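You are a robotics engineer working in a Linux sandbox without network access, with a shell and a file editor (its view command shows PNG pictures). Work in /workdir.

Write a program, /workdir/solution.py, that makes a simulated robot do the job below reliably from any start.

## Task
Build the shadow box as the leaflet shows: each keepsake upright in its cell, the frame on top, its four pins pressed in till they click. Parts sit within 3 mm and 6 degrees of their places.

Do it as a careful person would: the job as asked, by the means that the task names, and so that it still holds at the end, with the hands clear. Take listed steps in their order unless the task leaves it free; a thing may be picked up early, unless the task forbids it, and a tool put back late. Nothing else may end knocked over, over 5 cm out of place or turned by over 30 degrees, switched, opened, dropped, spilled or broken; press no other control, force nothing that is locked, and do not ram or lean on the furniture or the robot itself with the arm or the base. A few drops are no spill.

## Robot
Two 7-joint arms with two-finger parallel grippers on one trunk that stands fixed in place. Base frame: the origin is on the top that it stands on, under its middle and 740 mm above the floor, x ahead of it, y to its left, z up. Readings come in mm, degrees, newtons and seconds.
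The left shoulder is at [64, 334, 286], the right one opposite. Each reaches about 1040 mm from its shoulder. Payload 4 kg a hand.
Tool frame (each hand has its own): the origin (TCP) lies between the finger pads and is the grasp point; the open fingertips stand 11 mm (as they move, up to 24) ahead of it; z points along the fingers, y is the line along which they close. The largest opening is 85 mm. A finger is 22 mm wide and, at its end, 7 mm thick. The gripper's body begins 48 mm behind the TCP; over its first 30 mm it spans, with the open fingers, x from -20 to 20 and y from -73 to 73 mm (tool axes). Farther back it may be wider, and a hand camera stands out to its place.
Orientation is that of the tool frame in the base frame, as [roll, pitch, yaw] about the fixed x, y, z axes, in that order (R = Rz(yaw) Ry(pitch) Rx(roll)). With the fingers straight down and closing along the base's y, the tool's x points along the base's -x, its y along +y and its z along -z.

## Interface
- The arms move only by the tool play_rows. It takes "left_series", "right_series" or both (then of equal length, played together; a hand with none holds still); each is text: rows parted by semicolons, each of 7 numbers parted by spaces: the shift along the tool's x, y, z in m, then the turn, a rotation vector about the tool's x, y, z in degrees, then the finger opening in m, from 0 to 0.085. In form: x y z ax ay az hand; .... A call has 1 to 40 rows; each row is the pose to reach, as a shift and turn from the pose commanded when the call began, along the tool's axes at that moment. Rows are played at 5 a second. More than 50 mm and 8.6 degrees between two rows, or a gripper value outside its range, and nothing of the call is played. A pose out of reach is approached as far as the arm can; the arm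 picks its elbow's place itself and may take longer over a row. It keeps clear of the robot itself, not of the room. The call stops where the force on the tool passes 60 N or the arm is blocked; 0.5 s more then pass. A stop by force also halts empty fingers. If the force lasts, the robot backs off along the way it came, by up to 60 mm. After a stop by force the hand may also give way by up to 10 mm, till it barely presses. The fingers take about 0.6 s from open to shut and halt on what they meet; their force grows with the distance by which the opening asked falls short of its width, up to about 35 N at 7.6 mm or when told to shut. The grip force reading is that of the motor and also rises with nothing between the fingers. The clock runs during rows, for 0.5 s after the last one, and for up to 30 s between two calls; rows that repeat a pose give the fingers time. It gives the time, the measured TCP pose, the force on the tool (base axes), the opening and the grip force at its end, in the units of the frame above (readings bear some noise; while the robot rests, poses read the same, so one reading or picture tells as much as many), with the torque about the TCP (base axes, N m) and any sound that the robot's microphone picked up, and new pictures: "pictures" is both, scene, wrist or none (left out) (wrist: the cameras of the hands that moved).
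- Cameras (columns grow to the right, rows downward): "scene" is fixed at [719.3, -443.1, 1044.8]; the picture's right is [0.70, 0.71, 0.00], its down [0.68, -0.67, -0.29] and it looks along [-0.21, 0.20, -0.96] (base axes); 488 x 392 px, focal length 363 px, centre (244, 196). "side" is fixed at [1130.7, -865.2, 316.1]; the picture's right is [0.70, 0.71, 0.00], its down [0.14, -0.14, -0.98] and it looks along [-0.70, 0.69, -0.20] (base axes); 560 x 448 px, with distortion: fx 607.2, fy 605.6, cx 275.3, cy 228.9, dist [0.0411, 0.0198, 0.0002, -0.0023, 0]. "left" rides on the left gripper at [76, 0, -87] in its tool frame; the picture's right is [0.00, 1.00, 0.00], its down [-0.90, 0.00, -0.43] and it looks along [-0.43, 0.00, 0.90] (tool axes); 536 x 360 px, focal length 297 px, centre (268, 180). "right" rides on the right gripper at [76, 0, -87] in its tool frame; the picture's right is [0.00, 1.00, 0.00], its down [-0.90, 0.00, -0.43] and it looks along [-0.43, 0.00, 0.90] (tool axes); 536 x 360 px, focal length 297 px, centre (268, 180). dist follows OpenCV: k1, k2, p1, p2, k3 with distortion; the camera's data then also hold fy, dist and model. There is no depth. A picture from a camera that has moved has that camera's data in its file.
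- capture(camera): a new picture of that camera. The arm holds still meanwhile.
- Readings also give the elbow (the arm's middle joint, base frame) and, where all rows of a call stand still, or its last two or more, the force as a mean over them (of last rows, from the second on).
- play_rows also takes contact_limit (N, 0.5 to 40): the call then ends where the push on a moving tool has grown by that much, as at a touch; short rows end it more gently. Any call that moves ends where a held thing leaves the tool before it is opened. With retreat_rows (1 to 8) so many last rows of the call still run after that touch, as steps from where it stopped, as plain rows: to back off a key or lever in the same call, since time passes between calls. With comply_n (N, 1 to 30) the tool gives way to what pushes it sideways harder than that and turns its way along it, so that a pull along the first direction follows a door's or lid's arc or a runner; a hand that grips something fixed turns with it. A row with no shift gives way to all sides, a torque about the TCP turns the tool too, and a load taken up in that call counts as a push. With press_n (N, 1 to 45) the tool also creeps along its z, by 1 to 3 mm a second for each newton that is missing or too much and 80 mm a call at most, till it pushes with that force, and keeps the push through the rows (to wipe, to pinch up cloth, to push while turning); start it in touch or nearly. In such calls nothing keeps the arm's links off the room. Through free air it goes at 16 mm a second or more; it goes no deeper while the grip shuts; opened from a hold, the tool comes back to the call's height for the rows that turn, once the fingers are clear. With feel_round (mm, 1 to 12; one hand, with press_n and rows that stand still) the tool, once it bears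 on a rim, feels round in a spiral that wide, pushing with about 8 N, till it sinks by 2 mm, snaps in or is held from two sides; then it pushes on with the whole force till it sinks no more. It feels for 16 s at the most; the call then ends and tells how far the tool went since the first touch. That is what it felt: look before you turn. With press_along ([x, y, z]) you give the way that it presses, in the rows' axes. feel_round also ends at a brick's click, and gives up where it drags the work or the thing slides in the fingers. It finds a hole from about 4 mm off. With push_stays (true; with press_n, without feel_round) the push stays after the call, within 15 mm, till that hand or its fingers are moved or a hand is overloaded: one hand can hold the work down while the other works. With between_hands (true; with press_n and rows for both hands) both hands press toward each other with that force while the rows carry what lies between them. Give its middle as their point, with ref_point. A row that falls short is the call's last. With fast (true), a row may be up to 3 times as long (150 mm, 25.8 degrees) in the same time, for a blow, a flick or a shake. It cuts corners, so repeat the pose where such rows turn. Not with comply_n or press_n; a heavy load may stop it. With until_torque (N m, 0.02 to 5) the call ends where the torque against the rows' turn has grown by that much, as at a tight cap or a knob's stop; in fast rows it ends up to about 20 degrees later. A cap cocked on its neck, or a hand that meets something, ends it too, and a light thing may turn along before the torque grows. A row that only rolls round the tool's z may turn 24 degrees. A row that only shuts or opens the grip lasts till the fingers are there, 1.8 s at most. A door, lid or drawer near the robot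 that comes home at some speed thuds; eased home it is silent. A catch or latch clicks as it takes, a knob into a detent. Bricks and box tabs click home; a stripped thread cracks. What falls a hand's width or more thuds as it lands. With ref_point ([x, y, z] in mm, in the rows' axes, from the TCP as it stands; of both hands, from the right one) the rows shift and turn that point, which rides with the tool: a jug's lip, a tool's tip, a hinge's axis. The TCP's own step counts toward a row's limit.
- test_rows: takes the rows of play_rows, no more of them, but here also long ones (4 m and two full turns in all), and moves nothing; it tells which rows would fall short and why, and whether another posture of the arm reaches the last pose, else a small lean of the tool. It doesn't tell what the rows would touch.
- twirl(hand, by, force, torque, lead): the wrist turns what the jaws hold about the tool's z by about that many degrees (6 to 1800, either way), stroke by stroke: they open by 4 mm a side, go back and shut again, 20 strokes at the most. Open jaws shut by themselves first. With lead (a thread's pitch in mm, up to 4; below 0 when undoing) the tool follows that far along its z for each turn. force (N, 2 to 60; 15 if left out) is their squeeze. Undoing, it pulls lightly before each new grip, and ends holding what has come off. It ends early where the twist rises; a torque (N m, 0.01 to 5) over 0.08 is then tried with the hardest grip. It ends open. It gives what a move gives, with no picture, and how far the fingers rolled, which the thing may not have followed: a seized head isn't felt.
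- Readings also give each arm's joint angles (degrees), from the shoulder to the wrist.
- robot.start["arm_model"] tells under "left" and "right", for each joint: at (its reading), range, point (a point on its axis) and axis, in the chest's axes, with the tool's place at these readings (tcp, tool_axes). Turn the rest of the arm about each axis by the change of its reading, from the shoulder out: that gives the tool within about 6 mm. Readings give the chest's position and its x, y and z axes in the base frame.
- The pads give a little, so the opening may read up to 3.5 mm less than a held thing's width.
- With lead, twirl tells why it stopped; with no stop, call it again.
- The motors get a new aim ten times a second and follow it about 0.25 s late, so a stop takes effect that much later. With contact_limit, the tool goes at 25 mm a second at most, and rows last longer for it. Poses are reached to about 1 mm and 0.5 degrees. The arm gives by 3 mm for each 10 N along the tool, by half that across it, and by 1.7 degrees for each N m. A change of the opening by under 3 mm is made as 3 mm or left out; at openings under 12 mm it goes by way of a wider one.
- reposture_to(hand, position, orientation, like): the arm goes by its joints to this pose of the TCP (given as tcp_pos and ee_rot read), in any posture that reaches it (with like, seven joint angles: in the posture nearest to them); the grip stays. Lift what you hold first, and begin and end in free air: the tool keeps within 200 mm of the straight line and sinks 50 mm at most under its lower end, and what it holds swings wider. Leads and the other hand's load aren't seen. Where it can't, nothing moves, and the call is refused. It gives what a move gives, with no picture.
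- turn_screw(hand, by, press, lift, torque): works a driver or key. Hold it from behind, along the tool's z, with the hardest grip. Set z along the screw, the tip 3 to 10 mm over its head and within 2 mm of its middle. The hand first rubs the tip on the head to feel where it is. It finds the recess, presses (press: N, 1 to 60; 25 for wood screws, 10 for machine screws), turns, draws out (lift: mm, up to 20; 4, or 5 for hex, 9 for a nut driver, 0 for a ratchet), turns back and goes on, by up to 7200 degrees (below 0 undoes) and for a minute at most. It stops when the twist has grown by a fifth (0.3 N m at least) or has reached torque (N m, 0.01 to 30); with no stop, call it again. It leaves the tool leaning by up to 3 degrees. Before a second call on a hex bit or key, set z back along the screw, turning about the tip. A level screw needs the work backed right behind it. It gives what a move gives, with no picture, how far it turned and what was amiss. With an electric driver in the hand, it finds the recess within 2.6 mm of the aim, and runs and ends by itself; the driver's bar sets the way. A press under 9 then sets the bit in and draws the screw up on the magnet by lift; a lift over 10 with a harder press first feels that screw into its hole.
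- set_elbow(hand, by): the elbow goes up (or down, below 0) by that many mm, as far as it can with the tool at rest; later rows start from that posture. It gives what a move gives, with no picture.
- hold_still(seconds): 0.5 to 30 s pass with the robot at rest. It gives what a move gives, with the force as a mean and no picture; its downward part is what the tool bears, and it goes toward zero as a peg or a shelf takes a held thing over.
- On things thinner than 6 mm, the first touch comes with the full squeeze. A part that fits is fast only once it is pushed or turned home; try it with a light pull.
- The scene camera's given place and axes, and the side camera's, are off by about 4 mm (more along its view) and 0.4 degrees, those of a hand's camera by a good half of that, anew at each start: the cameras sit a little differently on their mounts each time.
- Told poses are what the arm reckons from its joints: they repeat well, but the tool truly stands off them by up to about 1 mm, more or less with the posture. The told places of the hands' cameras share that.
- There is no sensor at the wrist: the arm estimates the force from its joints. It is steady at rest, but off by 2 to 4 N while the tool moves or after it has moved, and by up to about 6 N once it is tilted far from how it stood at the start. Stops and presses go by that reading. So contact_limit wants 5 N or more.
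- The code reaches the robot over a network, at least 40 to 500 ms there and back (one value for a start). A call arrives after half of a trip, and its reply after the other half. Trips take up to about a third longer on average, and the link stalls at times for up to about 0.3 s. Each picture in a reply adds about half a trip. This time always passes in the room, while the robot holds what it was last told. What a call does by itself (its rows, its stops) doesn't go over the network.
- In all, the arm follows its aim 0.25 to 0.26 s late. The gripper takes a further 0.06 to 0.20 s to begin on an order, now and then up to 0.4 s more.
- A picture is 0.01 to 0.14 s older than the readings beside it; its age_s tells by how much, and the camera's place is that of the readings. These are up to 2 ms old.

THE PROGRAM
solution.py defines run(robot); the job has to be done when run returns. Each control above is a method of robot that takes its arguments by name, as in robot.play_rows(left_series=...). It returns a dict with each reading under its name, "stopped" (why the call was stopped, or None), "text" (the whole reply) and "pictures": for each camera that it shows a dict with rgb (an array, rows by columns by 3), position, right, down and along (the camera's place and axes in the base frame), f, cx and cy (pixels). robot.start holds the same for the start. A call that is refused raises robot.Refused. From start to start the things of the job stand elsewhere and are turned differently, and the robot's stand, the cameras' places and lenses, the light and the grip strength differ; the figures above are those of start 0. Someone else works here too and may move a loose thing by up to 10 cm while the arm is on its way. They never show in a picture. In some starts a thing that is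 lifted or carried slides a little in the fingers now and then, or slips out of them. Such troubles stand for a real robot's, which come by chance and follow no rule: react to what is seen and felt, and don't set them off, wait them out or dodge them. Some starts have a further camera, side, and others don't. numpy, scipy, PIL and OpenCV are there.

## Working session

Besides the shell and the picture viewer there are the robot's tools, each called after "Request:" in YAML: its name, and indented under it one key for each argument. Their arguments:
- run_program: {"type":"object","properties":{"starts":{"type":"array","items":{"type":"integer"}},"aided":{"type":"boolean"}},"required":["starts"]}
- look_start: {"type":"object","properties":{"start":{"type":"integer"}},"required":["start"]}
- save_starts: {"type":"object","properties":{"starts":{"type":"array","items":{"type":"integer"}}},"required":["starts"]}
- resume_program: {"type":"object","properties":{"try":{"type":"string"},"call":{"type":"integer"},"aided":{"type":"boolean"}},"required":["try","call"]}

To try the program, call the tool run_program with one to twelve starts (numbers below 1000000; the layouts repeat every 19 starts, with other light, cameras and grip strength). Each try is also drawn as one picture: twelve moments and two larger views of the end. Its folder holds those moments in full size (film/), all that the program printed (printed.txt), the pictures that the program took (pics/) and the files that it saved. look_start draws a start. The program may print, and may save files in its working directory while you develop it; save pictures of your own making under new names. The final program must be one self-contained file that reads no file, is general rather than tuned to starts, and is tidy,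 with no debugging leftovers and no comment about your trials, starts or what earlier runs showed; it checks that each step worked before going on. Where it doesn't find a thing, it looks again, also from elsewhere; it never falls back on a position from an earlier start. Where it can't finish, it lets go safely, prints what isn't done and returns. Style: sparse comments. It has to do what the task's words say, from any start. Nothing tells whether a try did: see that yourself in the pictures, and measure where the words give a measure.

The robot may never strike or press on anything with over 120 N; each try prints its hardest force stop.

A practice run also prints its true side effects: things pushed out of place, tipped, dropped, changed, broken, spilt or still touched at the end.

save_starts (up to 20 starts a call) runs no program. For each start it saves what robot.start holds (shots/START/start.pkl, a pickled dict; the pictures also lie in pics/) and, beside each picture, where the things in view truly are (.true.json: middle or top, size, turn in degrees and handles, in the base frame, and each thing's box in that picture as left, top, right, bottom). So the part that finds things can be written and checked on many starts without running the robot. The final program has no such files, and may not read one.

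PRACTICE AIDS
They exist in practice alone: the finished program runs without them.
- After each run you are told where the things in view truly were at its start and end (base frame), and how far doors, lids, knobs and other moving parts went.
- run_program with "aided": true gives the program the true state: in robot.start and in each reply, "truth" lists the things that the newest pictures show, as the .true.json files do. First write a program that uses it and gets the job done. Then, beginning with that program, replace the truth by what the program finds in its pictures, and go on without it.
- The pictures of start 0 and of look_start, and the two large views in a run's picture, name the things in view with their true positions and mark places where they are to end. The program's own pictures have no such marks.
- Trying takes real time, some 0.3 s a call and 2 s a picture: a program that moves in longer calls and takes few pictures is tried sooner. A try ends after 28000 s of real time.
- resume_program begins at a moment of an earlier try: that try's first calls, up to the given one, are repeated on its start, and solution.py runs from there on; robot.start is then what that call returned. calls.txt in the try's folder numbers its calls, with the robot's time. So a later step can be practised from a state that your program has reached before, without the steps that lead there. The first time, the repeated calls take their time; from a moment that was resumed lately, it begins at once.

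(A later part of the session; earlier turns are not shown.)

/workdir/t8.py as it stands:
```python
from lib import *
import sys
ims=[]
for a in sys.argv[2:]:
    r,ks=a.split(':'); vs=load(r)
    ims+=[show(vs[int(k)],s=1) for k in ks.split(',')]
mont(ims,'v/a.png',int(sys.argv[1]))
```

```bash
cd /workdir && grep -n "SETBACK\|STEP" runs/034_start5/log.txt | tail -30; echo; awk '/STEP a pin/{f=1} f' runs/034_start5/log.txt | cut -c1-220 | head -120
```

```text
26:STEP finding the kit 78.40
30:STEP a long divider 78.40
51:STEP a long divider 144.80
68:STEP a short divider 187.20
94:STEP a short divider 249.70
111:STEP the lighthouse 292.00
129:STEP the star 332.40
147:STEP the boat 377.20
165:STEP the compass 419.80
183:STEP the heart 448.80
201:STEP the bottle 481.40
219:STEP the house 511.70
237:STEP the photo 540.00
255:STEP the spool 583.30
273:STEP the frame 630.50
288:STEP a pin 673.50
348:SETBACK a pin it cannot be brought to a hole
350:STEP a pin 854.70
385:SETBACK a pin it does not go into its hole
387:STEP a pin 978.90
411:STEP a pin 1042.50
476:SETBACK a pin it cannot be brought to a hole
478:STEP a pin 1224.50
546:SETBACK a pin it cannot be brought to a hole
548:STEP a pin 1422.50
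616:SETBACK a pin it cannot be brought to a hole
618:STEP a pin 1617.80
686:SETBACK a pin it cannot be brought to a hole
688:STEP a pin 1812.90
723:SETBACK a pin something is in the way of the fingers

STEP a pin 673.50
    #75 pin_views/scan r call 361
board [ 213.4 -163.5    7.9    6.7    0.1] 0.98 140.13
pins [(False, 159.0, -236.0, 14.0, -167, 0.82), (False, 157.0, -76.0, 15.0, -22, 0.79), (False, 294.0, 132.0, 6.0, -174, 0.59), (False, 486.0, 61.0, 7.0, -177, 0.49), (False, 445.0, 98.0, 7.0, 1, 0.42)]
  plan left 5.00 0.00 13
    #76 look_at_pin/look_at l call 367
  close [(False, 158.8, -236.1, 14.3, -170, 0.87)]
  plan left 5.08 0.00 13
    #77 take_pin l call 370
  two views [ 0.21 -0.29 -0.03  0.75 -2.66  0.  ] 0.78
   gripped at [ 163.6 -234.5   32.1] err [-0.5 -0.4  0.5 -0.2 -0.1  0.1] F [-1.4  0.4 -1.5] w 12.80  
   laid at [ 276.6 -196.    32.5] err [ 0.1  0.1 -0.3  0.   0.1 -0.1] F [-0.7  0.4 -0.7] w 12.80  
  plan right 0.20 0.00 13
    #78 look_at_pin/look_at r call 384
  close [(False, 272.4, -195.2, 14.4, -180, 0.89)]
  test_rows right hand would fall short: row 12, 13, 14 (row 12: joint 6, 7 at its end (1 is at the shoulder); short by 12.0 mm and 77.0 degrees; another posture of the arm reaches the last pose)
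  test_rows right hand would fall short: row 11, 12, 13, 14 (row 11: joint 6, 7 at its end (1 is at the shoulder); short by 13.0 mm and 86.0 degrees; another posture of the arm reaches the last pose)
  test_rows right hand would fall short: row 12, 13, 14 (row 12: joint 6, 7 at its end (1 is at the shoulder); short by 12.0 mm and 77.0 degrees; another posture of the arm reaches the last pose)
  test_rows right hand would fall short: row 12, 13, 14 (row 12: joint 6, 7 at its end (1 is at the shoulder); short by 12.0 mm and 77.0 degrees; another posture of the arm reaches the last pose)
  test_rows right hand would fall short: row 11, 12, 13, 14 (row 11: joint 6, 7 at its end (1 is at the shoulder); short by 13.0 mm and 86.0 degrees; another posture of the arm reaches the last pose)
  test_rows right hand would fall short: row 11, 12, 13, 14 (row 11: joint 6, 7 at its end (1 is at the shoulder); short by 13.0 mm and 86.0 degrees; another posture of the arm reaches the last pose)
  test_rows right hand would fall short: row 12, 13, 14 (row 12: joint 6, 7 at its end (1 is at the shoulder); short by 12.0 mm and 76.0 degrees; another posture of the arm reaches the last pose)
  test_rows right hand would fall short: row 11, 12, 13, 14 (row 11: joint 6, 7 at its end (1 is at the shoulder); short by 13.0 mm and 86.0 degrees; another posture of the arm reaches the last pose)
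  plan left 5.00 0.00 13
    #79 take_pin l call 398
  two views [-3.37 -0.24 -1.87 -0.21 -5.36 -0.  ] 0.93
   gripped at [ 276.1 -194.9   32.2] err [ 0.1 -0.1 -3.4 -0.2 -0.   0.1] F [-1.7  1.6  3.7] w 12.80  
   laid at [ 274.8 -196.2   35.5] err [-0.9 -0.   0.5 -0.   0.2  0.3] F [-1.  -0.1 -0.8] w 12.80  
  plan right 0.20 0.00 13
    #80 look_at_pin/look_at r call 412
  close [(False, 273.8, -196.1, 14.4, -179, 0.89)]
  test_rows right hand would fall short: row 12, 13, 14 (row 12: joint 6, 7 at its end (1 is at the shoulder); short by 12.0 mm and 77.0 degrees; another posture of the arm reaches the last pose)
  test_rows right hand would fall short: row 11, 12, 13, 14 (row 11: joint 6, 7 at its end (1 is at the shoulder); short by 13.0 mm and 86.0 degrees; another posture of the arm reaches the last pose)
  test_rows right hand would fall short: row 12, 13, 14 (row 12: joint 6, 7 at its end (1 is at the shoulder); short by 12.0 mm and 77.0 degrees; another posture of the arm reaches the last pose)
  test_rows right hand would fall short: row 12, 13, 14 (row 12: joint 6, 7 at its end (1 is at the shoulder); short by 13.0 mm and 75.0 degrees; another posture of the arm reaches the last pose)
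  test_rows right hand would fall short: row 11, 12, 13, 14 (row 11: joint 6, 7 at its end (1 is at the shoulder); short by 13.0 mm and 86.0 degrees; another posture of the arm reaches the last pose)
  test_rows right hand would fall short: row 11, 12, 13, 14 (row 11: joint 6, 7 at its end (1 is at the shoulder); short by 13.0 mm and 86.0 degrees; another posture of the arm reaches the last pose)
  test_rows right hand would fall short: row 12, 13, 14 (row 12: joint 6, 7 at its end (1 is at the shoulder); short by 13.0 mm and 75.0 degrees; another posture of the arm reaches the last pose)
  test_rows right hand would fall short: row 11, 12, 13, 14 (row 11: joint 6, 7 at its end (1 is at the shoulder); short by 13.0 mm and 86.0 degrees; another posture of the arm reaches the last pose)
  plan left 5.00 0.00 13
    #81 take_pin l call 426
  two views [-2.83  0.78 -1.32 -0.56 -8.19 -0.  ] 0.92
   gripped at [ 278.7 -197.9   32. ] err [ 0.7  1.  -2.9 -0.1  0.1 -0.1] F [-1.2  3.1  5.2] w 12.80  
   laid at [ 276.2 -197.7   35.5] err [ 0.4  0.4  0.1  0.1 -0.2 -0.2] F [-1.5 -0.3 -1. ] w 12.80  
  plan right 0.20 0.00 13
    #82 look_at_pin/look_at r call 440
  close [(False, 273.3, -196.9, 14.5, -179, 0.89)]
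  test_rows right hand would fall short: row 12, 13, 14 (row 12: joint 6, 7 at its end (1 is at the shoulder); short by 12.0 mm and 77.0 degrees; another posture of the arm reaches the last pose)
  test_rows right hand would fall short: row 11, 12, 13, 14 (row 11: joint 6, 7 at its end (1 is at the shoulder); short by 13.0 mm and 86.0 degrees; another posture of the arm reaches the last pose)
  test_rows right hand would fall short: row 12, 13, 14 (row 12: joint 6, 7 at its end (1 is at the shoulder); short by 12.0 mm and 77.0 degrees; another posture of the arm reaches the last pose)
  test_rows right hand would fall short: row 12, 13, 14 (row 12: joint 6, 7 at its end (1 is at the shoulder); short by 12.0 mm and 76.0 degrees; another posture of the arm reaches the last pose)
  test_rows right hand would fall short: row 11, 12, 13, 14 (row 11: joint 6, 7 at its end (1 is at the shoulder); short by 13.0 mm and 86.0 degrees; another posture of the arm reaches the last pose)
  test_rows right hand would fall short: row 11, 12, 13, 14 (row 11: joint 6, 7 at its end (1 is at the shoulder); short by 13.0 mm and 86.0 degrees; another posture of the arm reaches the last pose)
  test_rows right hand would fall short: row 12, 13, 14 (row 12: joint 6, 7 at its end (1 is at the shoulder); short by 13.0 mm and 75.0 degrees; another posture of the arm reaches the last pose)
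  test_rows right hand would fall short: row 11, 12, 13, 14 (row 11: joint 6, 7 at its end (1 is at the shoulder); short by 13.0 mm and 86.0 degrees; another posture of the arm reaches the last pose)
  plan left 5.00 0.00 13
    #83 take_pin l call 454
  two views [-3.16  0.35 -1.75 -0.52 -7.41 -0.  ] 0.90
   gripped at [ 277.7 -197.    32.2] err [ 0.7 -0.2 -3.4 -0.1  0.  -0.1] F [-1.5  3.6  5.2] w 12.80  
   laid at [ 276.  -195.7   35.3] err [ 0.2 -0.4  0.7  0.3 -0.1  0.1] F [-0.1  0.9  0.4] w 12.80  
SETBACK a pin it cannot be brought to a hole
   recover at [ 276.5 -196.2   79.9] err [ 0.8  0.1  0.2 -0.2 -0.1  0.1] F [-0.7  2.4 -1.9] w 21.60  
STEP a pin 854.70
    #84 pin_views/scan r call 470
board [ 213.7 -164.8    7.9    6.6    0.1] 1.00 142.50
pins [(False, 158.0, -76.0, 15.0, -20, 0.8), (False, 275.0, -196.0, 14.0, -178, 0.74), (False, 294.0, 132.0, 6.0, -174, 0.6), (False, 488.0, 63.0, 7.0, -167, 0.44)]
  plan left 9.50 4.50 31
    #85 look_at_pin/look_at l call 476
  close [(False, 159.1, -75.9, 14.5, -23, 0.88)]
  plan left 10.50 5.50 31
    #86 take_pin l call 479
  two views [-1.78  0.14  0.1  -0.23  0.45  0.  ] 0.89
   gripped at [158.  -87.7  32.9] err [ 1.  -0.3 -2.1 -0.1  0.2  0.2] F [-2.1  0.3  5.8] w 30.90  
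   laid at [ 259.1 -107.2   34.2] err [-0.4  0.2  0.4  0.  -0.1  0.1] F [-0.8  0.8  0.1] w 30.90  
  plan right 0.20 0.00 13
    #87 look_at_pin/look_at r call 493
  close [(False, 264.0, -109.5, 14.4, 180, 0.89)]
  plan right 0.61 0.00 13
    #88 take_pin r call 496
  two views [ 0.3  -0.01 -0.08  0.11 -0.96  0.  ] 0.81
   gripped at [ 276.  -109.7   34.4] err [ 0.1  0.3 -0.6 -0.2  0.2 -0.2] F [ 3.1 -1.   1.7] w 12.80  
    #89 insert_pin/hover r call 502
  in hand [ 1.01  0.13 -0.49  0.02  4.   -0.  ] 0.77 33.04 12.80
  hole [0.55 1.07] 1.00 10.00
   in -1.3 at [ 552.9 -273.1   80.6] err [ 0.   0.3  0.1  0.4  0.5 -0.2] F [ 1.3 -2.8  0.5] w 12.80 stopped in row 8 (right hand): the force on the tool changed by as muc 
    #90 insert_pin/hover r call 507
  in hand [-0.28  0.12 -0.08 -0.17  1.62 -0.  ] 0.83 37.36 12.80
  hole [-0.02 -0.23] 1.00 11.00
   in -0.8 at [ 552.8 -273.2   80.7] err [ 0.   0.4  0.1 -0.1  0.2 -0.3] F [ 1.5 -3.5 -0.7] w 12.80 stopped in row 8 (right hand): the force on the tool changed by as muc 
    #91 insert_pin/hover r call 512
  in hand [ 0.22 -0.09  0.01 -0.53 -2.11 -0.  ] 0.80 36.62 12.80
  hole [0.08 0.36] 1.00 10.00
   in -1.0 at [ 552.1 -273.    80.2] err [ 0.1 -0.3  0.4 -0.   0.4 -0.3] F [ 1.9 -5.4  0. ] w 12.80 stopped in row 8 (right hand): the force on the tool changed by as muc 
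    #92 insert_pin/hover r call 517
  in hand [-0.19  0.15 -0.07  0.14  1.52  0.  ] 0.90 40.32 12.80
  hole [ 0.16 -0.29] 1.00 9.00
   in -0.5 at [ 552.7 -273.6   80.3] err [-0.   0.1 -0.1  0.2  0.4  0.1] F [ 2.6 -3.9 -1.4] w 12.80 stopped in row 8 (right hand): the force on the tool changed by as muc 
SETBACK a pin it does not go into its hole
   recover at [ 552.2 -273.4   88.2] err [ 0.5 -0.3  0.1  0.2  0.   0.2] F [ 3.1 -3.9 -1.3] w 12.80  
STEP a pin 978.90
    #93 pin_views/scan r call 527
board [ 214.  -161.     7.9    7.1    0.1] 0.99 138.70
pins [(False, 263.0, -109.0, 14.0, 180, 0.85), (False, 276.0, -194.0, 14.0, -180, 0.71), (False, 294.0, 132.0, 6.0, -174, 0.58), (False, 488.0, 63.0, 7.0, -168, 0.46)]
  plan right 0.21 0.00 13
    #94 look_at_pin/look_at r call 530
  close [(False, 262.5, -108.8, 14.4, -180, 0.89)]
  reposture right [ -77.3  -48.2 -127.4  119.4  -29.3   39.4  -94.7]
  plan right 0.22 0.00 13
    #95 take_pin r call 535
  two views [ 0.22 -0.09 -0.06  0.24 -1.69  0.  ] 0.84
   gripped at [ 274.1 -108.5   34.3] err [-0.2 -0.1 -0.5 -0.   0.1 -0.1] F [ 1.4 -1.3  4.7] w 12.80  
    #96 insert_pin/hover r call 541
  in hand [ 0.69 -0.09 -0.39 -0.29  3.2   0.  ] 0.90 44.97 12.80
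  hole [0.1  0.22] 1.00 10.00
   in -0.6 at [ 553.2 -274.6   79.1] err [-0.2  0.  -0.9  0.1  0.2 -0.1] F [ 0.9 -4.1 -0.2] w 12.80 stopped in row 7 (right hand): the force on the tool changed by as muc 
    #97 insert_pin/hover r call 546
  in hand [-0.08 -0.14 -0.05 -0.64  1.88  0.  ] 0.94 42.47 12.80
  hole [0.21 0.5 ] 1.00 10.00
   in 11.6 at [ 553.1 -273.1   67.5] err [ 1.2  0.1 -0.6 -0.1 -0.1  0. ] F [-1.5 -5.6  2.2] w 12.80  
    #98 press_pin/hover r call 553
```

```bash
cd /workdir && awk '/STEP a pin/{f=1} f' runs/034_start5/log.txt | grep -v test_rows | cut -c1-200 | sed -n 95,150p; awk '$1>=500 && $1<=520' runs/034_start5/trace.txt | cut -c1-420; rm -f v/a.png; python3 t8.py 2 034_start5:89,90,96,97
```

```text
   in 11.6 at [ 553.1 -273.1   67.5] err [ 1.2  0.1 -0.6 -0.1 -0.1  0. ] F [-1.5 -5.6  2.2] w 12.80  
    #98 press_pin/hover r call 553
  case moved [-0.19 -0.22  0.47  0.57] 1.00 53.00 [0.11 0.27 0.07]
   pressed -0.9 at [ 548.5 -254.1   83.1] err [ 0.  -0.1 -7.1 -0.1  0.2 -0. ] F [-3.3 -0.3 11.8] w 0.00  ['heard: snap']
    cp 3 call 556
STEP a pin 1042.50
  plan right 0.67 0.00 13
    #99 look_at_pin/look_at r call 559
  close [(False, 275.7, -193.0, 14.4, -180, 0.9)]
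  plan left 5.00 0.00 13
    #100 take_pin l call 573
  two views [-2.51  0.04 -1.67 -0.22 -6.39 -0.  ] 0.94
   gripped at [ 280.1 -194.2   32. ] err [ 0.6  1.1 -2.5 -0.1  0.1  0.2] F [-1.1  0.6  4.5] w 12.80  
   laid at [ 277.2 -194.7   34.8] err [ 0.1  0.3  0.3 -0.2  0.2 -0.1] F [-1.5  0.6 -0.4] w 12.80  
  plan right 0.67 0.00 13
    #101 look_at_pin/look_at r call 587
  close [(False, 275.7, -192.8, 14.3, -180, 0.89)]
  plan left 5.00 0.00 13
    #102 take_pin l call 601
  two views [-2.32  0.71 -1.23 -0.52 -8.3   0.  ] 0.93
   gripped at [ 280.3 -193.7   32.2] err [ 0.3  0.1 -2.7 -0.1  0.2  0.2] F [-1.1  0.9  2.6] w 12.40  
   laid at [ 276.3 -193.3   34.9] err [-0.1 -0.1  0.4 -0.   0.3  0. ] F [-0.5  0.  -0.9] w 12.40  
  plan right 0.67 0.00 13
    #103 look_at_pin/look_at r call 615
  close [(False, 274.6, -192.7, 14.5, 180, 0.91)]
  plan left 5.00 0.00 13
    #104 take_pin l call 629
  two views [-3.5   0.52 -2.16 -0.3  -5.4  -0.  ] 0.94
   gripped at [ 277.6 -193.8   32.2] err [-0.2  0.6 -3.6 -0.  -0.   0. ] F [-1.2  2.5  4.6] w 12.80  
   laid at [ 274.9 -193.9   35.6] err [-0.9  0.   0.4 -0.  -0.2 -0.1] F [-1.3  1.9 -1.9] w 12.80  
  plan right 0.67 0.00 13
    #105 look_at_pin/look_at r call 643
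  close [(False, 275.5, -193.5, 14.3, 180, 0.9)]
  plan left 5.00 0.00 13
    #106 take_pin l call 657
  two views [-3.12  1.19 -1.89 -0.13 -8.64 -0.  ] 0.91
   gripped at [ 279.7 -195.5   32.1] err [ 0.6  0.7 -3.4 -0.2  0.2  0. ] F [-0.8  0.7  4.6] w 12.80  
   laid at [ 276.3 -194.1   35.8] err [-0.1  0.1  0.2  0.2 -0.1  0.2] F [ 0.   0.9 -1.7] w 12.80  
SETBACK a pin it cannot be brought to a hole
   recover at [ 276.2 -194.    80.6] err [-0.1  0.  -0.6  0.1  0.4  0.2] F [ 0.4  0.2 -1.8] w 21.60  
STEP a pin 1224.50
    #107 pin_views/scan r call 673
board [ 213.9 -161.1    7.9    7.2    0.1] 1.00 141.00
pins [(False, 274.0, -193.0, 14.0, -180, 0.82), (False, 293.0, 131.0, 6.0, -176, 0.55), (False, 486.0, 63.0, 7.0, 158, 0.4)]
  plan right 0.67 0.00 13
    #108 look_at_pin/look_at r call 676
  close [(False, 274.7, -191.8, 14.3, -180, 0.88)]
  plan left 5.00 0.00 13
    #109 take_pin l call 690
  two views [-2.4   0.04 -2.08 -0.15 -7.33 -0.  ] 0.95
   gripped at [ 278.9 -192.3   32.2] err [ 0.8  0.5 -2.7 -0.1  0.1 -0.1] F [-0.5  1.   2.5] w 12.80  
   laid at [ 277.2 -193.9   35.6] err [ 0.3  0.2 -0.2  0.1  0.1  0. ] F [-0.5  0.2 -0.4] w 12.80  
  plan right 0.67 0.00 13
    #110 look_at_pin/look_at r call 704
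  close [(False, 276.4, -195.6, 14.4, -179, 0.91)]
  plan left 5.00 0.00 13
500 937.6 right at [ 275.7 -109.5   49.4] rot [179.8, 14.9, 0.2] q [ 14.2  39.1 -31.7 120.   15.9  38.1 -55.2] F [ 1.1 -1.8 -0.6] w 12.8 []
501 943.5 right at [ 553.2 -275.9   89.1] rot [179.7, -77.9, 106.0] q [-47.1 103.4 -87.8  59.5  22.8  90.4  98.9] F [ 1.  -2.7 -0.6] w 12.8 []
503 945.0 right at [ 552.9 -273.    81.1] rot [179.6, -74.4, 106.2] q [-47.1 102.  -86.8  61.2  24.6  88.3  98.5] F [ 0.8 -2.  -0.7] w 12.8 []
504 947.2 right at [ 552.9 -273.1   80.6] rot [178.9, -74.8, 107.1] q [-46.9 102.2 -86.7  60.7  24.3  88.8  99.1] F [ 1.3 -2.8  0.5] w 12.8 ["stopped in row 8 (right hand): the force on the tool changed by as much as was asked; the commanded pose now lies on the row's line, as far along as the tool got"]
505 948.4 right at [ 552.4 -272.9   86.1] rot [179.6, -74.4, 105.9] q [-47.5 101.5 -86.6  62.1  24.1  87.7  98.1] F [ 1.5 -3.6 -1.5] w 12.8 []
506 949.2 right at [ 552.3 -272.7   90.6] rot [179.6, -74.4, 105.9] q [-47.6 101.1 -86.8  62.3  23.9  87.7  97.7] F [ 1.5 -3.6 -2.2] w 12.8 []
508 950.9 right at [ 553.3 -272.8   81.4] rot [178.5, -72.8, 106.9] q [-47.5 100.9 -86.1  62.6  24.9  86.9  98.3] F [ 1.2 -3.7  0.1] w 12.8 []
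509 953.0 right at [ 552.8 -273.2   80.7] rot [177.7, -72.9, 107.8] q [-47.5 100.9 -85.9  62.4  24.8  87.   98.8] F [ 1.5 -3.5 -0.7] w 12.8 ["stopped in row 8 (right hand): the force on the tool changed by as much as was asked; the commanded pose now lies on the row's line, as far along as the tool got"]
510 954.4 right at [ 552.5 -273.    88.3] rot [178.3, -72.4, 107.3] q [-47.7 100.  -86.   63.2  24.5  86.7  98. ] F [ 2.4 -3.4 -2.2] w 12.8 []
511 955.2 right at [ 552.1 -273.    92.6] rot [178.3, -72.4, 107.3] q [-47.7  99.6 -86.1  63.4  24.2  86.7  97.6] F [ 1.5 -3.6 -3. ] w 12.8 []
513 956.9 right at [ 553.1 -273.4   81.2] rot [176.9, -74.4, 108.6] q [-47.4 101.7 -86.   61.6  23.9  87.7  99.6] F [ 1.1 -3.7  0.7] w 12.8 []
514 959.1 right at [ 552.1 -273.    80.2] rot [175.3, -75.2, 110.2] q [-47.5 102.2 -86.   61.4  23.4  87.9 100.3] F [ 1.9 -5.4  0. ] w 12.8 ["stopped in row 8 (right hand): the force on the tool changed by as much as was asked; the commanded pose now lies on the row's line, as far along as the tool got"]
515 960.3 right at [ 552.3 -273.    86.9] rot [176.1, -74.8, 109.4] q [-47.6 101.3 -86.   62.   23.2  87.6  99.5] F [ 1.5 -3.3 -3.1] w 12.8 []
516 961.1 right at [ 552.6 -272.1   90.9] rot [176.1, -74.8, 109.4] q [-47.6 101.  -86.1  62.3  23.   87.5  99.2] F [ 1.1 -2.7 -0.3] w 12.8 []
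518 962.8 right at [ 552.2 -273.1   81.4] rot [177.8, -73.3, 107.7] q [-47.5 100.8 -85.3  62.4  23.9  87.   99.3] F [ 0.8 -1.8  1. ] w 12.8 []
519 965.1 right at [ 552.7 -273.6   80.3] rot [177.7, -73.7, 108.0] q [-47.4 100.9 -85.1  61.8  23.5  87.4  99.7] F [ 2.6 -3.9 -1.4] w 12.8 ["stopped in row 8 (right hand): the force on the tool changed by as much as was asked; the commanded pose now lies on the row's line, as far along as the tool got"]
520 966.3 right at [ 552.2 -273.4   88.2] rot [178.4, -73.3, 107.3] q [-47.5 100.  -85.2  62.6  23.2  87.1  98.8] F [ 3.1 -3.9 -1.3] w 12.8 []
```

View /workdir/v/a.png

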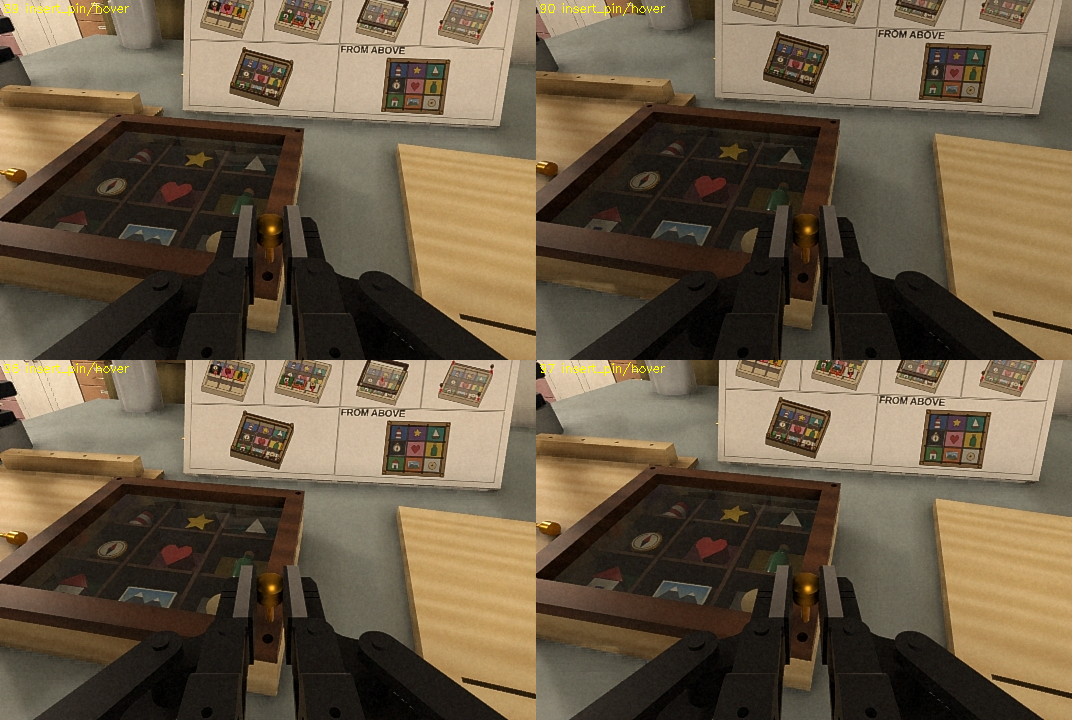

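```bash
cd /workdir && grep -h "^   in \|pressed\|frame on" runs/033_start17/log.txt | cut -c1-170; echo; awk '/STEP the frame/{f=1} f' runs/034_start14/log.txt | cut -c1-200 | head -120; grep "frame on" runs/034_start5/log.txt
```

```text
  frame on [ 2.1   0.09 11.62  0.17 -0.14  0.21] 0.90 [47.1  47.59 48.06 47.58]
   in 5.9 at [ 593.5 -293.3   76.4] err [ 3.6  0.5 -2.1  0.   0.6 -0.1] F [-3.8  0.7  8.4] w 12.80  
   pressed 4.4 at [ 591.9 -274.4   87.9] err [  2.   -0.8 -12.4  -0.2   0.5   0. ] F [-3.1 -1.  19.5] w 0.00  
   pressed -0.4 at [ 591.5 -274.6   83.1] err [  1.6  -0.5 -10.6  -0.2   0.3   0. ] F [-4.4 -2.8 18.6] w 0.00  ['heard: snap']
   in 5.0 at [ 583.  -113.4   86.7] err [ 0.5  0.  -5.  -0.   0.1  0.1] F [-1.3 -1.7  7.3] w 12.80  
   in 5.8 at [ 583.6 -114.5   86.1] err [ 0.6 -0.1 -4.2 -0.1  0.1  0. ] F [-1.8 -2.4  7.7] w 12.80  
   pressed 3.9 at [ 584.5 -112.1   87.5] err [  1.7  -0.5 -11.9  -0.3   0.4   0.1] F [-2.5 -0.6 18.6] w 0.00  
   pressed 3.8 at [ 584.7 -112.    87.4] err [  1.9  -0.4 -14.8  -0.4   0.5   0.1] F [-3.7 -1.3 24.2] w 0.00  
   pressed 3.7 at [ 585.2 -111.9   87.3] err [  2.4  -0.1 -17.7  -0.4   0.5   0.2] F [-4.1 -1.7 27.2] w 0.00  
   pressed 0.1 at [ 584.8 -112.2   83.7] err [  1.9  -0.2 -17.1  -0.4   0.5   0.2] F [-6.2 -2.8 27.9] w 0.00  ['heard: snap']
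   in 9.1 at [ 408.9 -301.    70.5] err [ 0.9 -0.3 -0.3 -0.1  0.3  0.1] F [-2.  -0.9  5.4] w 12.80  
   pressed -0.4 at [ 405.2 -281.4   83.2] err [ 0.2 -0.3 -7.6  0.2 -0.   0. ] F [-2.8 -1.8 17.1] w 0.00  ['heard: snap']
   in 8.6 at [ 410.  -134.8   70.1] err [ 1.3  0.5 -0.6  0.1  0.1 -0.2] F [-1.8  0.7  6.6] w 12.80  
   pressed -0.5 at [ 400.5 -118.2   83.1] err [-0.3  0.5 -7.5  0.3 -0.1  0.2] F [-1.8 -2.8 19.8] w 0.00  ['heard: snap']

STEP the frame 704.40
    #66 find_frame/scan r call 352
frame [745.5 -92.5  27.1   7.2   0.2] 0.92
    #67 find_frame/look_at r call 354
frame [745.4 -92.8  27.3   7.2   0.1] 0.91
  plan right 0.90 0 16
    #68 take_frame r call 357
   gripped at [ 760.3 -170.3   42.8] err [ 0.2  0.1  0.2  0.2 -0.   0.1] F [-1.  -0.3  1.3] w 16.00  
    #69 fit_frame/hover r call 363
  in hand [-1.55  0.65  0.08 -0.84 -1.77 -0.34] 0.82 23.87 16.00
  case moved [ 0.02 -0.12 -0.49  0.01] 0.90 57.47 [0.06 0.11 0.05]
   down at [ 600.2 -218.8   66.5] err [ 2.3  1.3 -5.2  0.1 -0.4  0.1] F [-0.8 -1.6  9. ] w 16.00  
    #70 fit_frame/look_at r call 369
  frame on [ 1.32 -1.9  12.25  0.02 -0.01  0.25] 0.91 [47.97 48.   48.04 48.01]
    cp 4 call 369
STEP a pin 740.70
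    #71 pin_views/scan r call 372
board [ 248.8 -175.6    7.9   -0.     0. ] 1.00 158.00
pins [(True, 223.0, -53.0, 31.0, 25, 0.85), (True, 173.0, -53.0, 31.0, 39, 0.84), (True, 324.0, -53.0, 31.0, -46, 0.81), (False, 275.0, 31.0, 6.0, -134, 0.71), (False, 452.0, 73.0, 7.0, 168, 0.44)]
  plan right 0.00 0.00 13
    #72 look_at_pin/look_at r call 375
  close [(True, 223.6, -52.2, 31.3, 164, 0.91)]
  test_rows right hand would fall short: row 7, 8, 9, 13, 14 (row 7: the arm would meet the robot's body; short by 2.0 mm and 74.0 degrees; another posture of the arm reaches the last pose)
  plan right 0.00 0.00 13
    #73 take_pin r call 379
  two views [-0.43 -0.14 -1.21 -0.01 -0.    0.  ] 0.88
   gripped at [222.5 -52.1  56.2] err [-0.5  0.4  0.6 -0.3  0.  -0.1] F [ 0.5 -1.3  0.3] w 12.80  
    #74 insert_pin/hover r call 385
  in hand [ 0.42 -0.07  0.11 -1.57  0.39 -0.  ] 0.77 40.69 12.80
  hole [-0.11 -0.11] 1.00 14.00
   in 11.3 at [ 599.6 -317.9   81.7] err [-0.3  0.4 -1.7  0.1  0.1 -0.2] F [-1.1  0.   3.1] w 12.80  
    #75 press_pin/hover r call 392
  case moved [-0.65  0.44 -0.   -0.02] 1.00 39.00 [0.22 0.23 0.12]
   pressed -0.7 at [ 599.6 -318.5   83.3] err [ 0.1 -0.3 -7.3  0.1  0.2  0.2] F [-3.9 -2.1 13.4] w 0.00  ['heard: snap']
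    cp 3 call 395
STEP a pin 787.70
  plan right 0.29 0.00 13
    #76 look_at_pin/look_at r call 398
  close [(True, 172.8, -53.0, 31.2, -58, 0.89)]
  test_rows right hand would fall short: row 10, 11 (row 10: joint 6, 7 at its end (1 is at the shoulder); short by 3.0 mm and 20.0 degrees; another posture of the arm reaches the last pose)
  plan right 0.29 0.00 13
    #77 take_pin r call 402
  two views [-0.   -0.   -0.43 -0.   -0.02  0.  ] 0.83
   gripped at [173.2 -52.7  56.9] err [ 0.4 -0.3 -0.1  0.1 -0.1  0. ] F [ 0.1 -0.7  0.9] w 12.80  
    #78 insert_pin/hover r call 408
  in hand [-0.08 -0.37  0.38  0.7   1.78 -0.  ] 0.79 42.75 12.80
  hole [ 0.95 -0.09] 1.00 16.00
   in 10.8 at [ 441.6 -126.4   82. ] err [ 0.1  0.7 -2.3  0.3 -0.2  0.1] F [ 0.  -1.   5.3] w 12.80  
    #79 press_pin/hover r call 415
  case moved [-0.29 -0.17  0.01 -0.08] 1.00 42.00 [0.22 0.22 0.1 ]
   pressed 3.4 at [ 443.5 -127.2   87.4] err [ -0.1   1.9 -11.4  -0.3  -0.1   0.1] F [-2.4 -4.1 23.8] w 0.00  
   pressed -1.1 at [ 442.9 -128.3   82.9] err [-0.6  0.8 -9.9 -0.1 -0.1  0.1] F [-3.7 -3.7 22.8] w 0.00  ['heard: snap']
    cp 2 call 419
STEP a pin 835.20
  plan right 0.00 0.00 13
    #80 look_at_pin/look_at r call 422
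  close [(True, 323.3, -52.9, 31.3, 7, 0.93)]
  plan right 0.00 0.00 13
    #81 take_pin r call 425
  two views [-0.11 -0.01 -0.38 -0.   -0.02  0.  ] 0.89
   gripped at [322.9 -52.8  56.9] err [ 0.3  0.1 -0.1 -0.3 -0.1 -0.2] F [ 1.  -1.4  0.7] w 12.80  
    #82 insert_pin/hover r call 431
  in hand [ 3.19  0.05 -4.26 -0.33 -3.23 -0.  ] 0.79 41.12 12.80
  hole [-0.02 -0.76] 1.00 16.00
   in 3.4 at [ 606.2 -129.8   94. ] err [ 1.1 -0.3  0.1 -0.2 -0.1  0.1] F [-0.4 -0.7  0.8] w 12.80 stopped in row 11 (right hand): the force on the tool changed by as mu 
    #83 insert_pin/hover r call 436
  in hand [ 3.37  0.34 -5.21 -0.31  1.09 -0.  ] 0.65 35.65 12.80
  hole [-0.22  0.16] 1.00 16.00
   in 8.6 at [ 608.5 -127.1   93.9] err [ 1.   0.3 -4.4 -0.1  0.2  0.2] F [-1.6 -0.9  9.2] w 12.80  
    #84 press_pin/hover r call 443
  case moved [ 0.19  0.21 -0.01 -0.08] 1.00 38.00 [0.22 0.21 0.11]
   pressed -8.2 at [ 604.5 -132.7   75.8] err [-0.2  0.3  0.2 -0.1  0.1 -0.1] F [-0.2 -1.   2.3] w 0.00  
SETBACK a pin it is not in its hole
   recover at [ 604.8 -132.3  114.1] err [ 0.3  0.3 -0.1 -0.1  0.2 -0.1] F [ 0.9 -1.4  0.5] w 0.00  
STEP a pin 884.10
    #85 pin_views/scan r call 451
board [ 248.4 -175.6    7.9    0.2    0. ] 1.00 157.00
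pins [(False, 276.0, 32.0, 6.0, -134, 0.7), (False, 452.0, 73.0, 7.0, 173, 0.47)]
  plan right 4.28 0.00 13
    #86 look_at_pin/look_at r call 454
  close [(False, 275.2, 31.5, 6.5, -130, 0.85)]
  plan right 4.72 0.00 13
    #87 take_pin r call 457
  two views [-0.02  0.    0.01 -0.51  1.6  -0.  ] 0.82
   gripped at [283.3  40.6  26.2] err [ 0.3  0.3 -0.4 -0.   0.5 -0.1] F [ 3.  -2.4  3.9] w 12.80  
    #88 insert_pin/hover r call 463
  in hand [-0.69  0.01 -0.06  0.95 -0.39  0.  ] 0.98 61.49 12.80
  hole [0.41 0.02] 1.00 13.00
   in 8.7 at [ 445.1 -333.7   70.1] err [ 4.1  0.2 -1.5 -0.1  0.5 -0.1] F [-4.5 -1.6 13. ] w 12.80  
    #89 press_pin/hover r call 470
  case moved [-0.    0.21 -0.    0.2 ] 1.00 38.00 [0.22 0.22 0.12]
   pressed -0.6 at [ 437.7 -312.5   83.4] err [-1.1  1.1 -7.4 -0.  -0.1 -0. ] F [-3.7  1.7 17.7] w 0.00  ['heard: snap']
    cp 1 call 473
STEP a pin 939.50
  test_rows right hand would fall short: row 10, 11, 12, 13, 14 (row 10: joint 6, 7 at its end (1 is at the shoulder); short by 16.0 mm and 126.0 degrees; another posture of the arm reaches the last p
  test_rows right hand would fall short: row 10, 11, 12, 13, 14 (row 10: joint 6, 7 at its end (1 is at the shoulder); short by 16.0 mm and 126.0 degrees; another posture of the arm reaches the last p
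  test_rows right hand would fall short: row 10, 11, 12, 13, 14 (row 10: joint 6, 7 at its end (1 is at the shoulder); short by 16.0 mm and 125.0 degrees; another posture of the arm reaches the last p
  plan right 6.79 0.00 13
    #90 look_at_pin/look_at r call 479
  close []
    #91 pin_views/scan r call 482
board [ 248.  -182.1    7.9    0.     0. ] 1.00 157.00
pins [(False, 446.0, 117.0, 6.0, 158, 0.46)]
  plan right 6.39 0.00 13
    #92 look_at_pin/look_at r call 485
  close []
    #93 pin_views/scan r call 488
pins []
    #94 pin_views/scan l call 494
pins [(False, 602.0, -101.0, 7.0, -150, 0.67)]
  plan right 0.98 0.00 13
    #95 look_at_pin/look_at r call 500
  close [(False, 603.5, -100.8, 6.4, -145, 0.81)]
  plan right 0.98 0.00 13
    #96 take_pin r call 503
  two views [ 0.78 -0.01 -0.15 -0.58 -2.77  0.  ] 0.81
   gripped at [613.  -94.1  26.7] err [-0.  -0.2 -0.2  0.1  0.2 -0.1] F [ 0.1 -1.4  0.5] w 12.80  
    #97 insert_pin/hover r call 509
  in hand [-0.6  -0.33  0.17 -0.07  0.98 -0.  ] 1.00 60.00 12.80
  hole [ 2.41 -0.76] 0.33 4.00
  frame on [ 0.94  1.04 12.15 -0.09  0.05 -0.02] 0.90 [47.74 47.53 47.29 47.5 ]
```

```bash
cd /workdir && awk '/STEP the spool/{f=1} f' runs/034_start6/log.txt | cut -c1-200 | head -120; cat runs/034_start6/printed.txt | cut -c1-300; ls runs/034_start6
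```

```text
STEP the spool 564.20
  located [ 193.9 -168.4    9.1    0.3    0.4] 0.98
  plan right 1.32 1.00 24
    #61 take_tile r call 305
  seen [ 193.  -168.1   10.4    0.3    2.6] 0.94 0.94 1.00
   gripped at [ 193.5 -161.3   42. ] err [-0.2  0.6 -0.7  0.2  0.   0.1] F [-1.4 -1.2  2.1] w 21.10  ['heard: crack']
    #62 set_tile/hover r call 311
  in hand [ 0.34 -7.52 -8.23 -4.6  -0.16 -0.04] 0.98 42.00 21.10
  case moved [ 1.03 -0.88 -0.06 -0.17] 0.91 63.00 [0.07 0.2  0.07]
   entered at [ 620.9 -221.4   66.6] err [ 0.5  0.6  0.4  0.1  0.  -0. ] F [ 0.8 -1.8  0.7] w 21.10  
   down 2 at [ 621.3 -221.1   65.4] err [ 0.7  1.  -0.2  0.2  0.1  0.1] F [ 0.  -1.4  1.8] w 21.10 stopped in row 3 (right hand): the force on the tool changed by as muc 
    #63 seated/look_at r call 318
  case moved [-0.14  0.22  0.48 -0.06] 1.00 76.00 [0.19 0.12 0.04]
  seated [0.67 0.68 0.85] 0.14 0.65 0.65
    cp 5 call 318
STEP the frame 593.50
  reposture right [-36.3  70.3 -69.9  78.1  47.9  65.   61. ]
    #64 find_frame/scan r call 323
frame [ 785.6 -120.8   26.2    0.3    0.3] 0.85
    #65 find_frame/look_at r call 325
frame [ 783.2 -117.5   27.3    0.4    5.3] 0.64
  plan right 0.23 0 16
    #66 take_frame r call 328
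SETBACK the frame it is no longer where it was
   recover at [787.1 -37.1  60.7] err [ 0.1 -0.2 -0.5 -0.   0.1  0.1] F [-0.2 -0.8  0.6] w 85.30  
STEP the frame 619.10
    #67 find_frame/scan r call 333
frame [ 786.1 -120.7   27.     0.3    0.7] 0.89
    #68 find_frame/look_at r call 335
frame [ 783.2 -118.9   26.3    0.3    5.2] 0.59
  plan right 0.24 0 16
    #69 take_frame r call 338
   gripped at [790.2 -37.3  40.3] err [ 4.   0.7 -6.9  0.1  0.1  0.4] F [-2.  -1.   9.4] w 16.70  
    #70 fit_frame/hover r call 344
  in hand [-1.03 -0.57 -0.08  3.26 -0.6   0.51] 0.86 38.60 16.70
  case moved [ 0.3  -0.37 -0.15  0.09] 0.87 58.00 [0.08 0.15 0.05]
   down at [ 569.8 -102.5   64. ] err [ 3.3 -0.4 -5.2  0.1  0.1 -0. ] F [-0.9 -2.7  7.4] w 16.00  
    #71 fit_frame/look_at r call 350
  frame on [ 3.87  1.16 13.03  0.06 -1.02 -0.09] 0.89 [47.32 50.61 50.79 47.5 ]
SETBACK the frame it does not sit in the case
   recover at [ 523.  -182.5  161.8] err [-0.2 -0.3  0.2 -0.  -0.1  0.1] F [1.1 0.  0.4] w 85.30  
STEP the frame 656.50
    #72 find_frame/scan r call 355
frame [ 565.2 -184.1   49.    -0.2    0.6] 0.89
    #73 find_frame/look_at r call 357
frame [ 566.3 -182.3   49.3   -0.1    0.9] 0.88
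  plan right 0.01 0 16
    #74 take_frame r call 360
   gripped at [ 570.7 -103.4   64.3] err [ 0.1 -0.1  0.4 -0.3  0.1  0.1] F [-1.7 -1.  -0.2] w 16.00  
    #75 fit_frame/hover r call 366
  in hand [-2.66 -0.18  0.17 -1.   -1.62 -0.1 ] 0.90 47.00 16.00
  case moved [ 0.35  0.72 -0.16 -0.02] 0.86 57.47 [0.05 0.08 0.05]
   down at [ 570.4 -103.7   64.7] err [ 1.  -0.1 -1.  -0.4  0.3 -0.2] F [-1.  -0.4 -0.2] w 16.00  
    #76 fit_frame/look_at r call 372
  frame on [ 3.06  0.27 11.77 -0.02 -0.07 -0.04] 0.91 [47.54 47.77 47.73 47.49]
    cp 4 call 372
STEP a pin 688.20
    #77 pin_views/scan r call 375
board [ 299.7 -173.9    7.9    0.3    0. ] 1.00 155.00
pins [(False, 346.0, -76.0, 14.0, 0, 0.75), (True, 223.0, -52.0, 31.0, 28, 0.75), (False, 387.0, -24.0, 7.0, -160, 0.57)]
  plan right 7.25 3.00 31
    #78 look_at_pin/look_at r call 378
  close [(False, 346.0, -75.8, 14.3, -2, 0.9)]
  plan right 8.27 3.00 31
    #79 take_pin r call 381
  two views [-0.66 -0.03 -0.04 -0.06 -0.14 -0.  ] 0.78
   gripped at [349.8 -76.   31.5] err [-0.1  0.2 -0.7 -0.1  0.1 -0. ] F [-0.2 -1.5  2.9] w 30.90  
   laid at [ 365.5 -222.4   32.3] err [ 0.5  0.4 -0.1  0.   0.2  0. ] F [-1.6 -1.   0.5] w 30.90  
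  plan right 0.61 0.00 13
    #80 look_at_pin/look_at r call 392
  close [(False, 363.6, -218.5, 14.5, -61, 0.9)]
  reposture right [-42.3  59.3 -61.6 118.1  46.5  44.7  75. ]
  plan right 0.58 0.00 13
    #81 take_pin r call 397
  two views [-0.09  0.05 -0.05  0.42 -2.86  0.  ] 0.84
   gripped at [ 358.  -208.7   34.2] err [-0.6  0.  -0.5  0.   0.   0.1] F [-0.1 -1.5  1.3] w 12.90  
    #82 insert_pin/hover r call 403
  in hand [ 0.02  0.47 -0.17  1.34  3.62 -0.  ] 0.93 38.87 12.90
  hole [-0.57  0.53] 1.00 12.00
   in 11.8 at [ 480.9 -279.6   66.8] err [ 1.2 -0.  -0.2 -0.   0.  -0.2] F [-1.9 -1.3  4.7] w 12.90  
    #83 press_pin/hover r call 411
  case moved [-0.31  0.1  -0.    0.03] 1.00 39.00 [0.22 0.22 0.11]
   pressed -0.9 at [ 471.4 -262.5   82.7] err [-0.3 -0.  -7.1  0.1  0.   0.2] F [-4.5 -0.9 17.4] w 0.00  ['heard: snap']
    cp 3 call 414
STEP a pin 780.20
  test_rows right hand would fall short: row 7, 8, 9, 10, 11, 12, 13, 14, 15, 16, 17, 18 (row 7: joint 6, 7 at its end (1 is at the shoulder); short by 8.0 mm and 70.0 degrees; another posture of the 
  plan right 0.00 0.00 13
    #84 look_at_pin/look_at r call 419
  close [(True, 223.5, -51.3, 31.1, 8, 0.9)]
  test_rows right hand would fall short: row 12, 13 (row 12: joint 6, 7 at its end (1 is at the shoulder); short by 24.0 mm and 104.0 degrees; another posture of the arm reaches the last pose)
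  test_rows right hand would fall short: row 11, 12, 13, 14 (row 11: joint 6, 7 at its end (1 is at the shoulder); short by 93.0 mm and 4.0 degrees; another posture of the arm reaches the last pose)
  test_rows right hand would fall short: row 12, 13 (row 12: joint 6, 7 at its end (1 is at the shoulder); short by 44.0 mm and 100.0 degrees; another posture of the arm reaches the last pose)
  plan right 0.00 0.00 13
    #85 take_pin r call 425
  two views [ 0.03  0.05  0.5   0.03 -0.01  0.  ] 0.83
   gripped at [223.7 -51.8  57.1] err [-0.2 -0.5 -0.3 -0.1  0.   0.2] F [ 0.3 -1.   1.4] w 12.90  
    #86 insert_pin/hover r call 431
  in hand [-0.31  0.48 -0.43  0.46 -5.36  0.  ] 0.69 31.71 12.90
  hole [ 1.48 -1.23] 1.00 16.00
   in -0.8 at [ 659.1 -102.2   93.3] err [ 3.1  0.9  0.3  0.   0.7 -0.1] F [-1.1 -1.5  0.8] w 12.90 stopped in row 10 (right hand): the force on the tool changed by as mu 
    #87 insert_pin/hover r call 436
  in hand [ 0.81 -0.46 -0.1  -0.79 -4.3   0.  ] 0.82 28.00 12.90
  hole [0.24 0.39] 1.00 3.00
  case moved [-0.23  0.71 -0.1  -0.18] 0.92 12.00 [0.59 0.75 0.44]
    #88 follow_case/look_at r call 438
  case moved [-0.3   0.61 -0.26  0.01] 1.00 134.93 [0.06 0.05 0.04]
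    #89 insert_pin/hover r call 440
  in hand [ 2.18 -0.03  0.35 -0.31  2.84  0.  ] 0.76 35.17 12.90
  hole [-1.09 -0.44] 1.00 2.00
  case moved [212.19  69.7    0.04   0.51] 0.53 37.40 [0.1  0.52 0.09]
    #90 follow_case/look_at r call 442
  case moved [-0.18 -0.09 -0.19  0.02] 1.00 136.00 [0.06 0.05 0.03]
    #91 insert_pin/hover r call 444
  in hand [-1.04  0.05 -0.08  0.02 -2.72  0.  ] 0.83 34.00 12.90
  hole [-0.78 -0.15] 1.00 1.00
  case moved [ 0.31 -0.71  0.45  0.06] 1.00 4.00 [0.82 1.05 0.62]
    #92 follow_case/look_at r call 446
  case moved [-0.29  0.14 -0.06 -0.02] 1.00 136.96 [0.06 0.05 0.03]
    #93 insert_pin/hover r call 448
  in hand [ 0.67  0.02  0.22  0.03  2.69 -0.  ] 0.76 34.73 12.90
the frame: it is no longer where it was
the frame: it does not sit in the case
a pin: the case does not stay in sight
a pin: something is in the way of the fingers
a pin: something is in the way of the fingers
a pin: something is in the way of the fingers
a pin: something is in the way of the fingers
Not done: a pin, a pin, a pin
calls.txt
cp_10.pkl
cp_11.pkl
cp_12.pkl
cp_13.pkl
cp_14.pkl
cp_15.pkl
cp_16.pkl
cp_17.pkl
cp_18.pkl
cp_19.pkl
cp_20.pkl
cp_21.pkl
cp_3.pkl
cp_4.pkl
cp_5.pkl
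cp_6.pkl
cp_7.pkl
cp_8.pkl
cp_9.pkl
film
film.png
log.txt
pics
printed.txt
solution.py
trace.txt
views.pkl
```

```bash
cd /workdir && grep -l "crack" runs/*/log.txt runs/*/trace.txt; for r in runs/0{22,28,34}*; do awk -v r=$r '/STEP the spool|^spool/{f=1} f&&/plan/{p=$0} f&&/gripped/{print r, p, $0; exit}' $r/log.txt | cut -c1-220; done; awk '$1>=303 && $1<=312' runs/034_start6/trace.txt | cut -c1-300; sed -n 300,312p runs/034_start6/calls.txt | cut -c1-250; rm -f v/a.png; python3 t8.py 2 034_start6:61,62,63,65
```

```text
runs/034_start6/log.txt
runs/034_start6/trace.txt
runs/022_start17   plan right 3.33 2.25 24    gripped t 627.30 at [ 108.2 -203.    37.9] err [-0.58 -0.05  0.15 -0.07  0.12  0.12] F [ 1.7 -1.2 -0.5] w 22.90  
runs/034_start14   plan right 11.63 5.00 24    gripped at [ 127.3 -191.9   41. ] err [-0.2 -0.2 -0.3  0.2 -0.3 -0. ] F [0.4 0.1 2.1] w 23.10  
runs/034_start5   plan left 4.61 2.00 24    gripped at [  84.4 -199.4   42.5] err [-0.3 -0.1  0.1 -0.   0.1  0.1] F [-1.6  0.7 -1.6] w 22.90  
runs/034_start6   plan right 1.32 1.00 24    gripped at [ 193.5 -161.3   42. ] err [-0.2  0.6 -0.7  0.2  0.   0.1] F [-1.4 -1.2  2.1] w 21.10  ['heard: crack']
304 571.4 right at [ 193.9 -160.4   74.6] rot [179.5, 20.0, 90.0] q [ 23.2  44.1 -59.8 130.4  48.4  59.9 -29.6] F [-0.1 -0.9  1.6] w 70.0 []
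306 572.6 right at [ 193.  -161.3   63.6] rot [180.0, 17.4, 90.2] q [ 22.   44.3 -59.1 132.9  51.5  55.6 -30.9] F [-0.9 -0.8  0.8] w 36.0 []
307 574.2 right at [ 193.5 -161.3   41.7] rot [180.0, 17.4, 90.2] q [ 24.6  47.1 -55.2 133.7  55.9  52.9 -34.4] F [-1.4 -1.2  2. ] w 36.0 []
308 576.4 right at [ 193.5 -161.3   42. ] rot [-179.9, 17.4, 90.2] q [ 24.6  47.1 -55.2 133.7  55.8  52.9 -34.3] F [-1.4 -1.2  2.1] w 21.1 ['heard: crack']
309 577.9 right at [ 193.3 -161.3   57.5] rot [-180.0, 17.4, 90.1] q [ 22.9  44.9 -57.6 133.1  52.4  54.6 -31.6] F [-0.2  0.3 -1. ] w 21.1 []
310 581.5 right at [ 622.2 -227.2   82. ] rot [-172.8, 12.8, 92.1] q [ -4.7  66.  -54.6  61.5  55.5  88.2  47.2] F [ 0.1 -1.1  0.1] w 21.1 []
312 582.7 right at [ 623.6 -225.    85.8] rot [-172.7, 8.1, 91.2] q [ -7.8  66.3 -57.9  61.8  54.3  87.   48.1] F [-0.4 -1.6 -0.6] w 21.1 []
300 561.8 s play_rows
301 564.2 s play_rows
302 564.3 s capture
303 566.8 s test_rows
304 571.4 s play_rows
305 571.5 s capture
306 572.6 s play_rows
307 574.2 s play_rows
308 576.4 s play_rows
309 577.9 s play_rows
310 581.5 s play_rows
311 581.6 s capture
312 582.7 s play_rows
```

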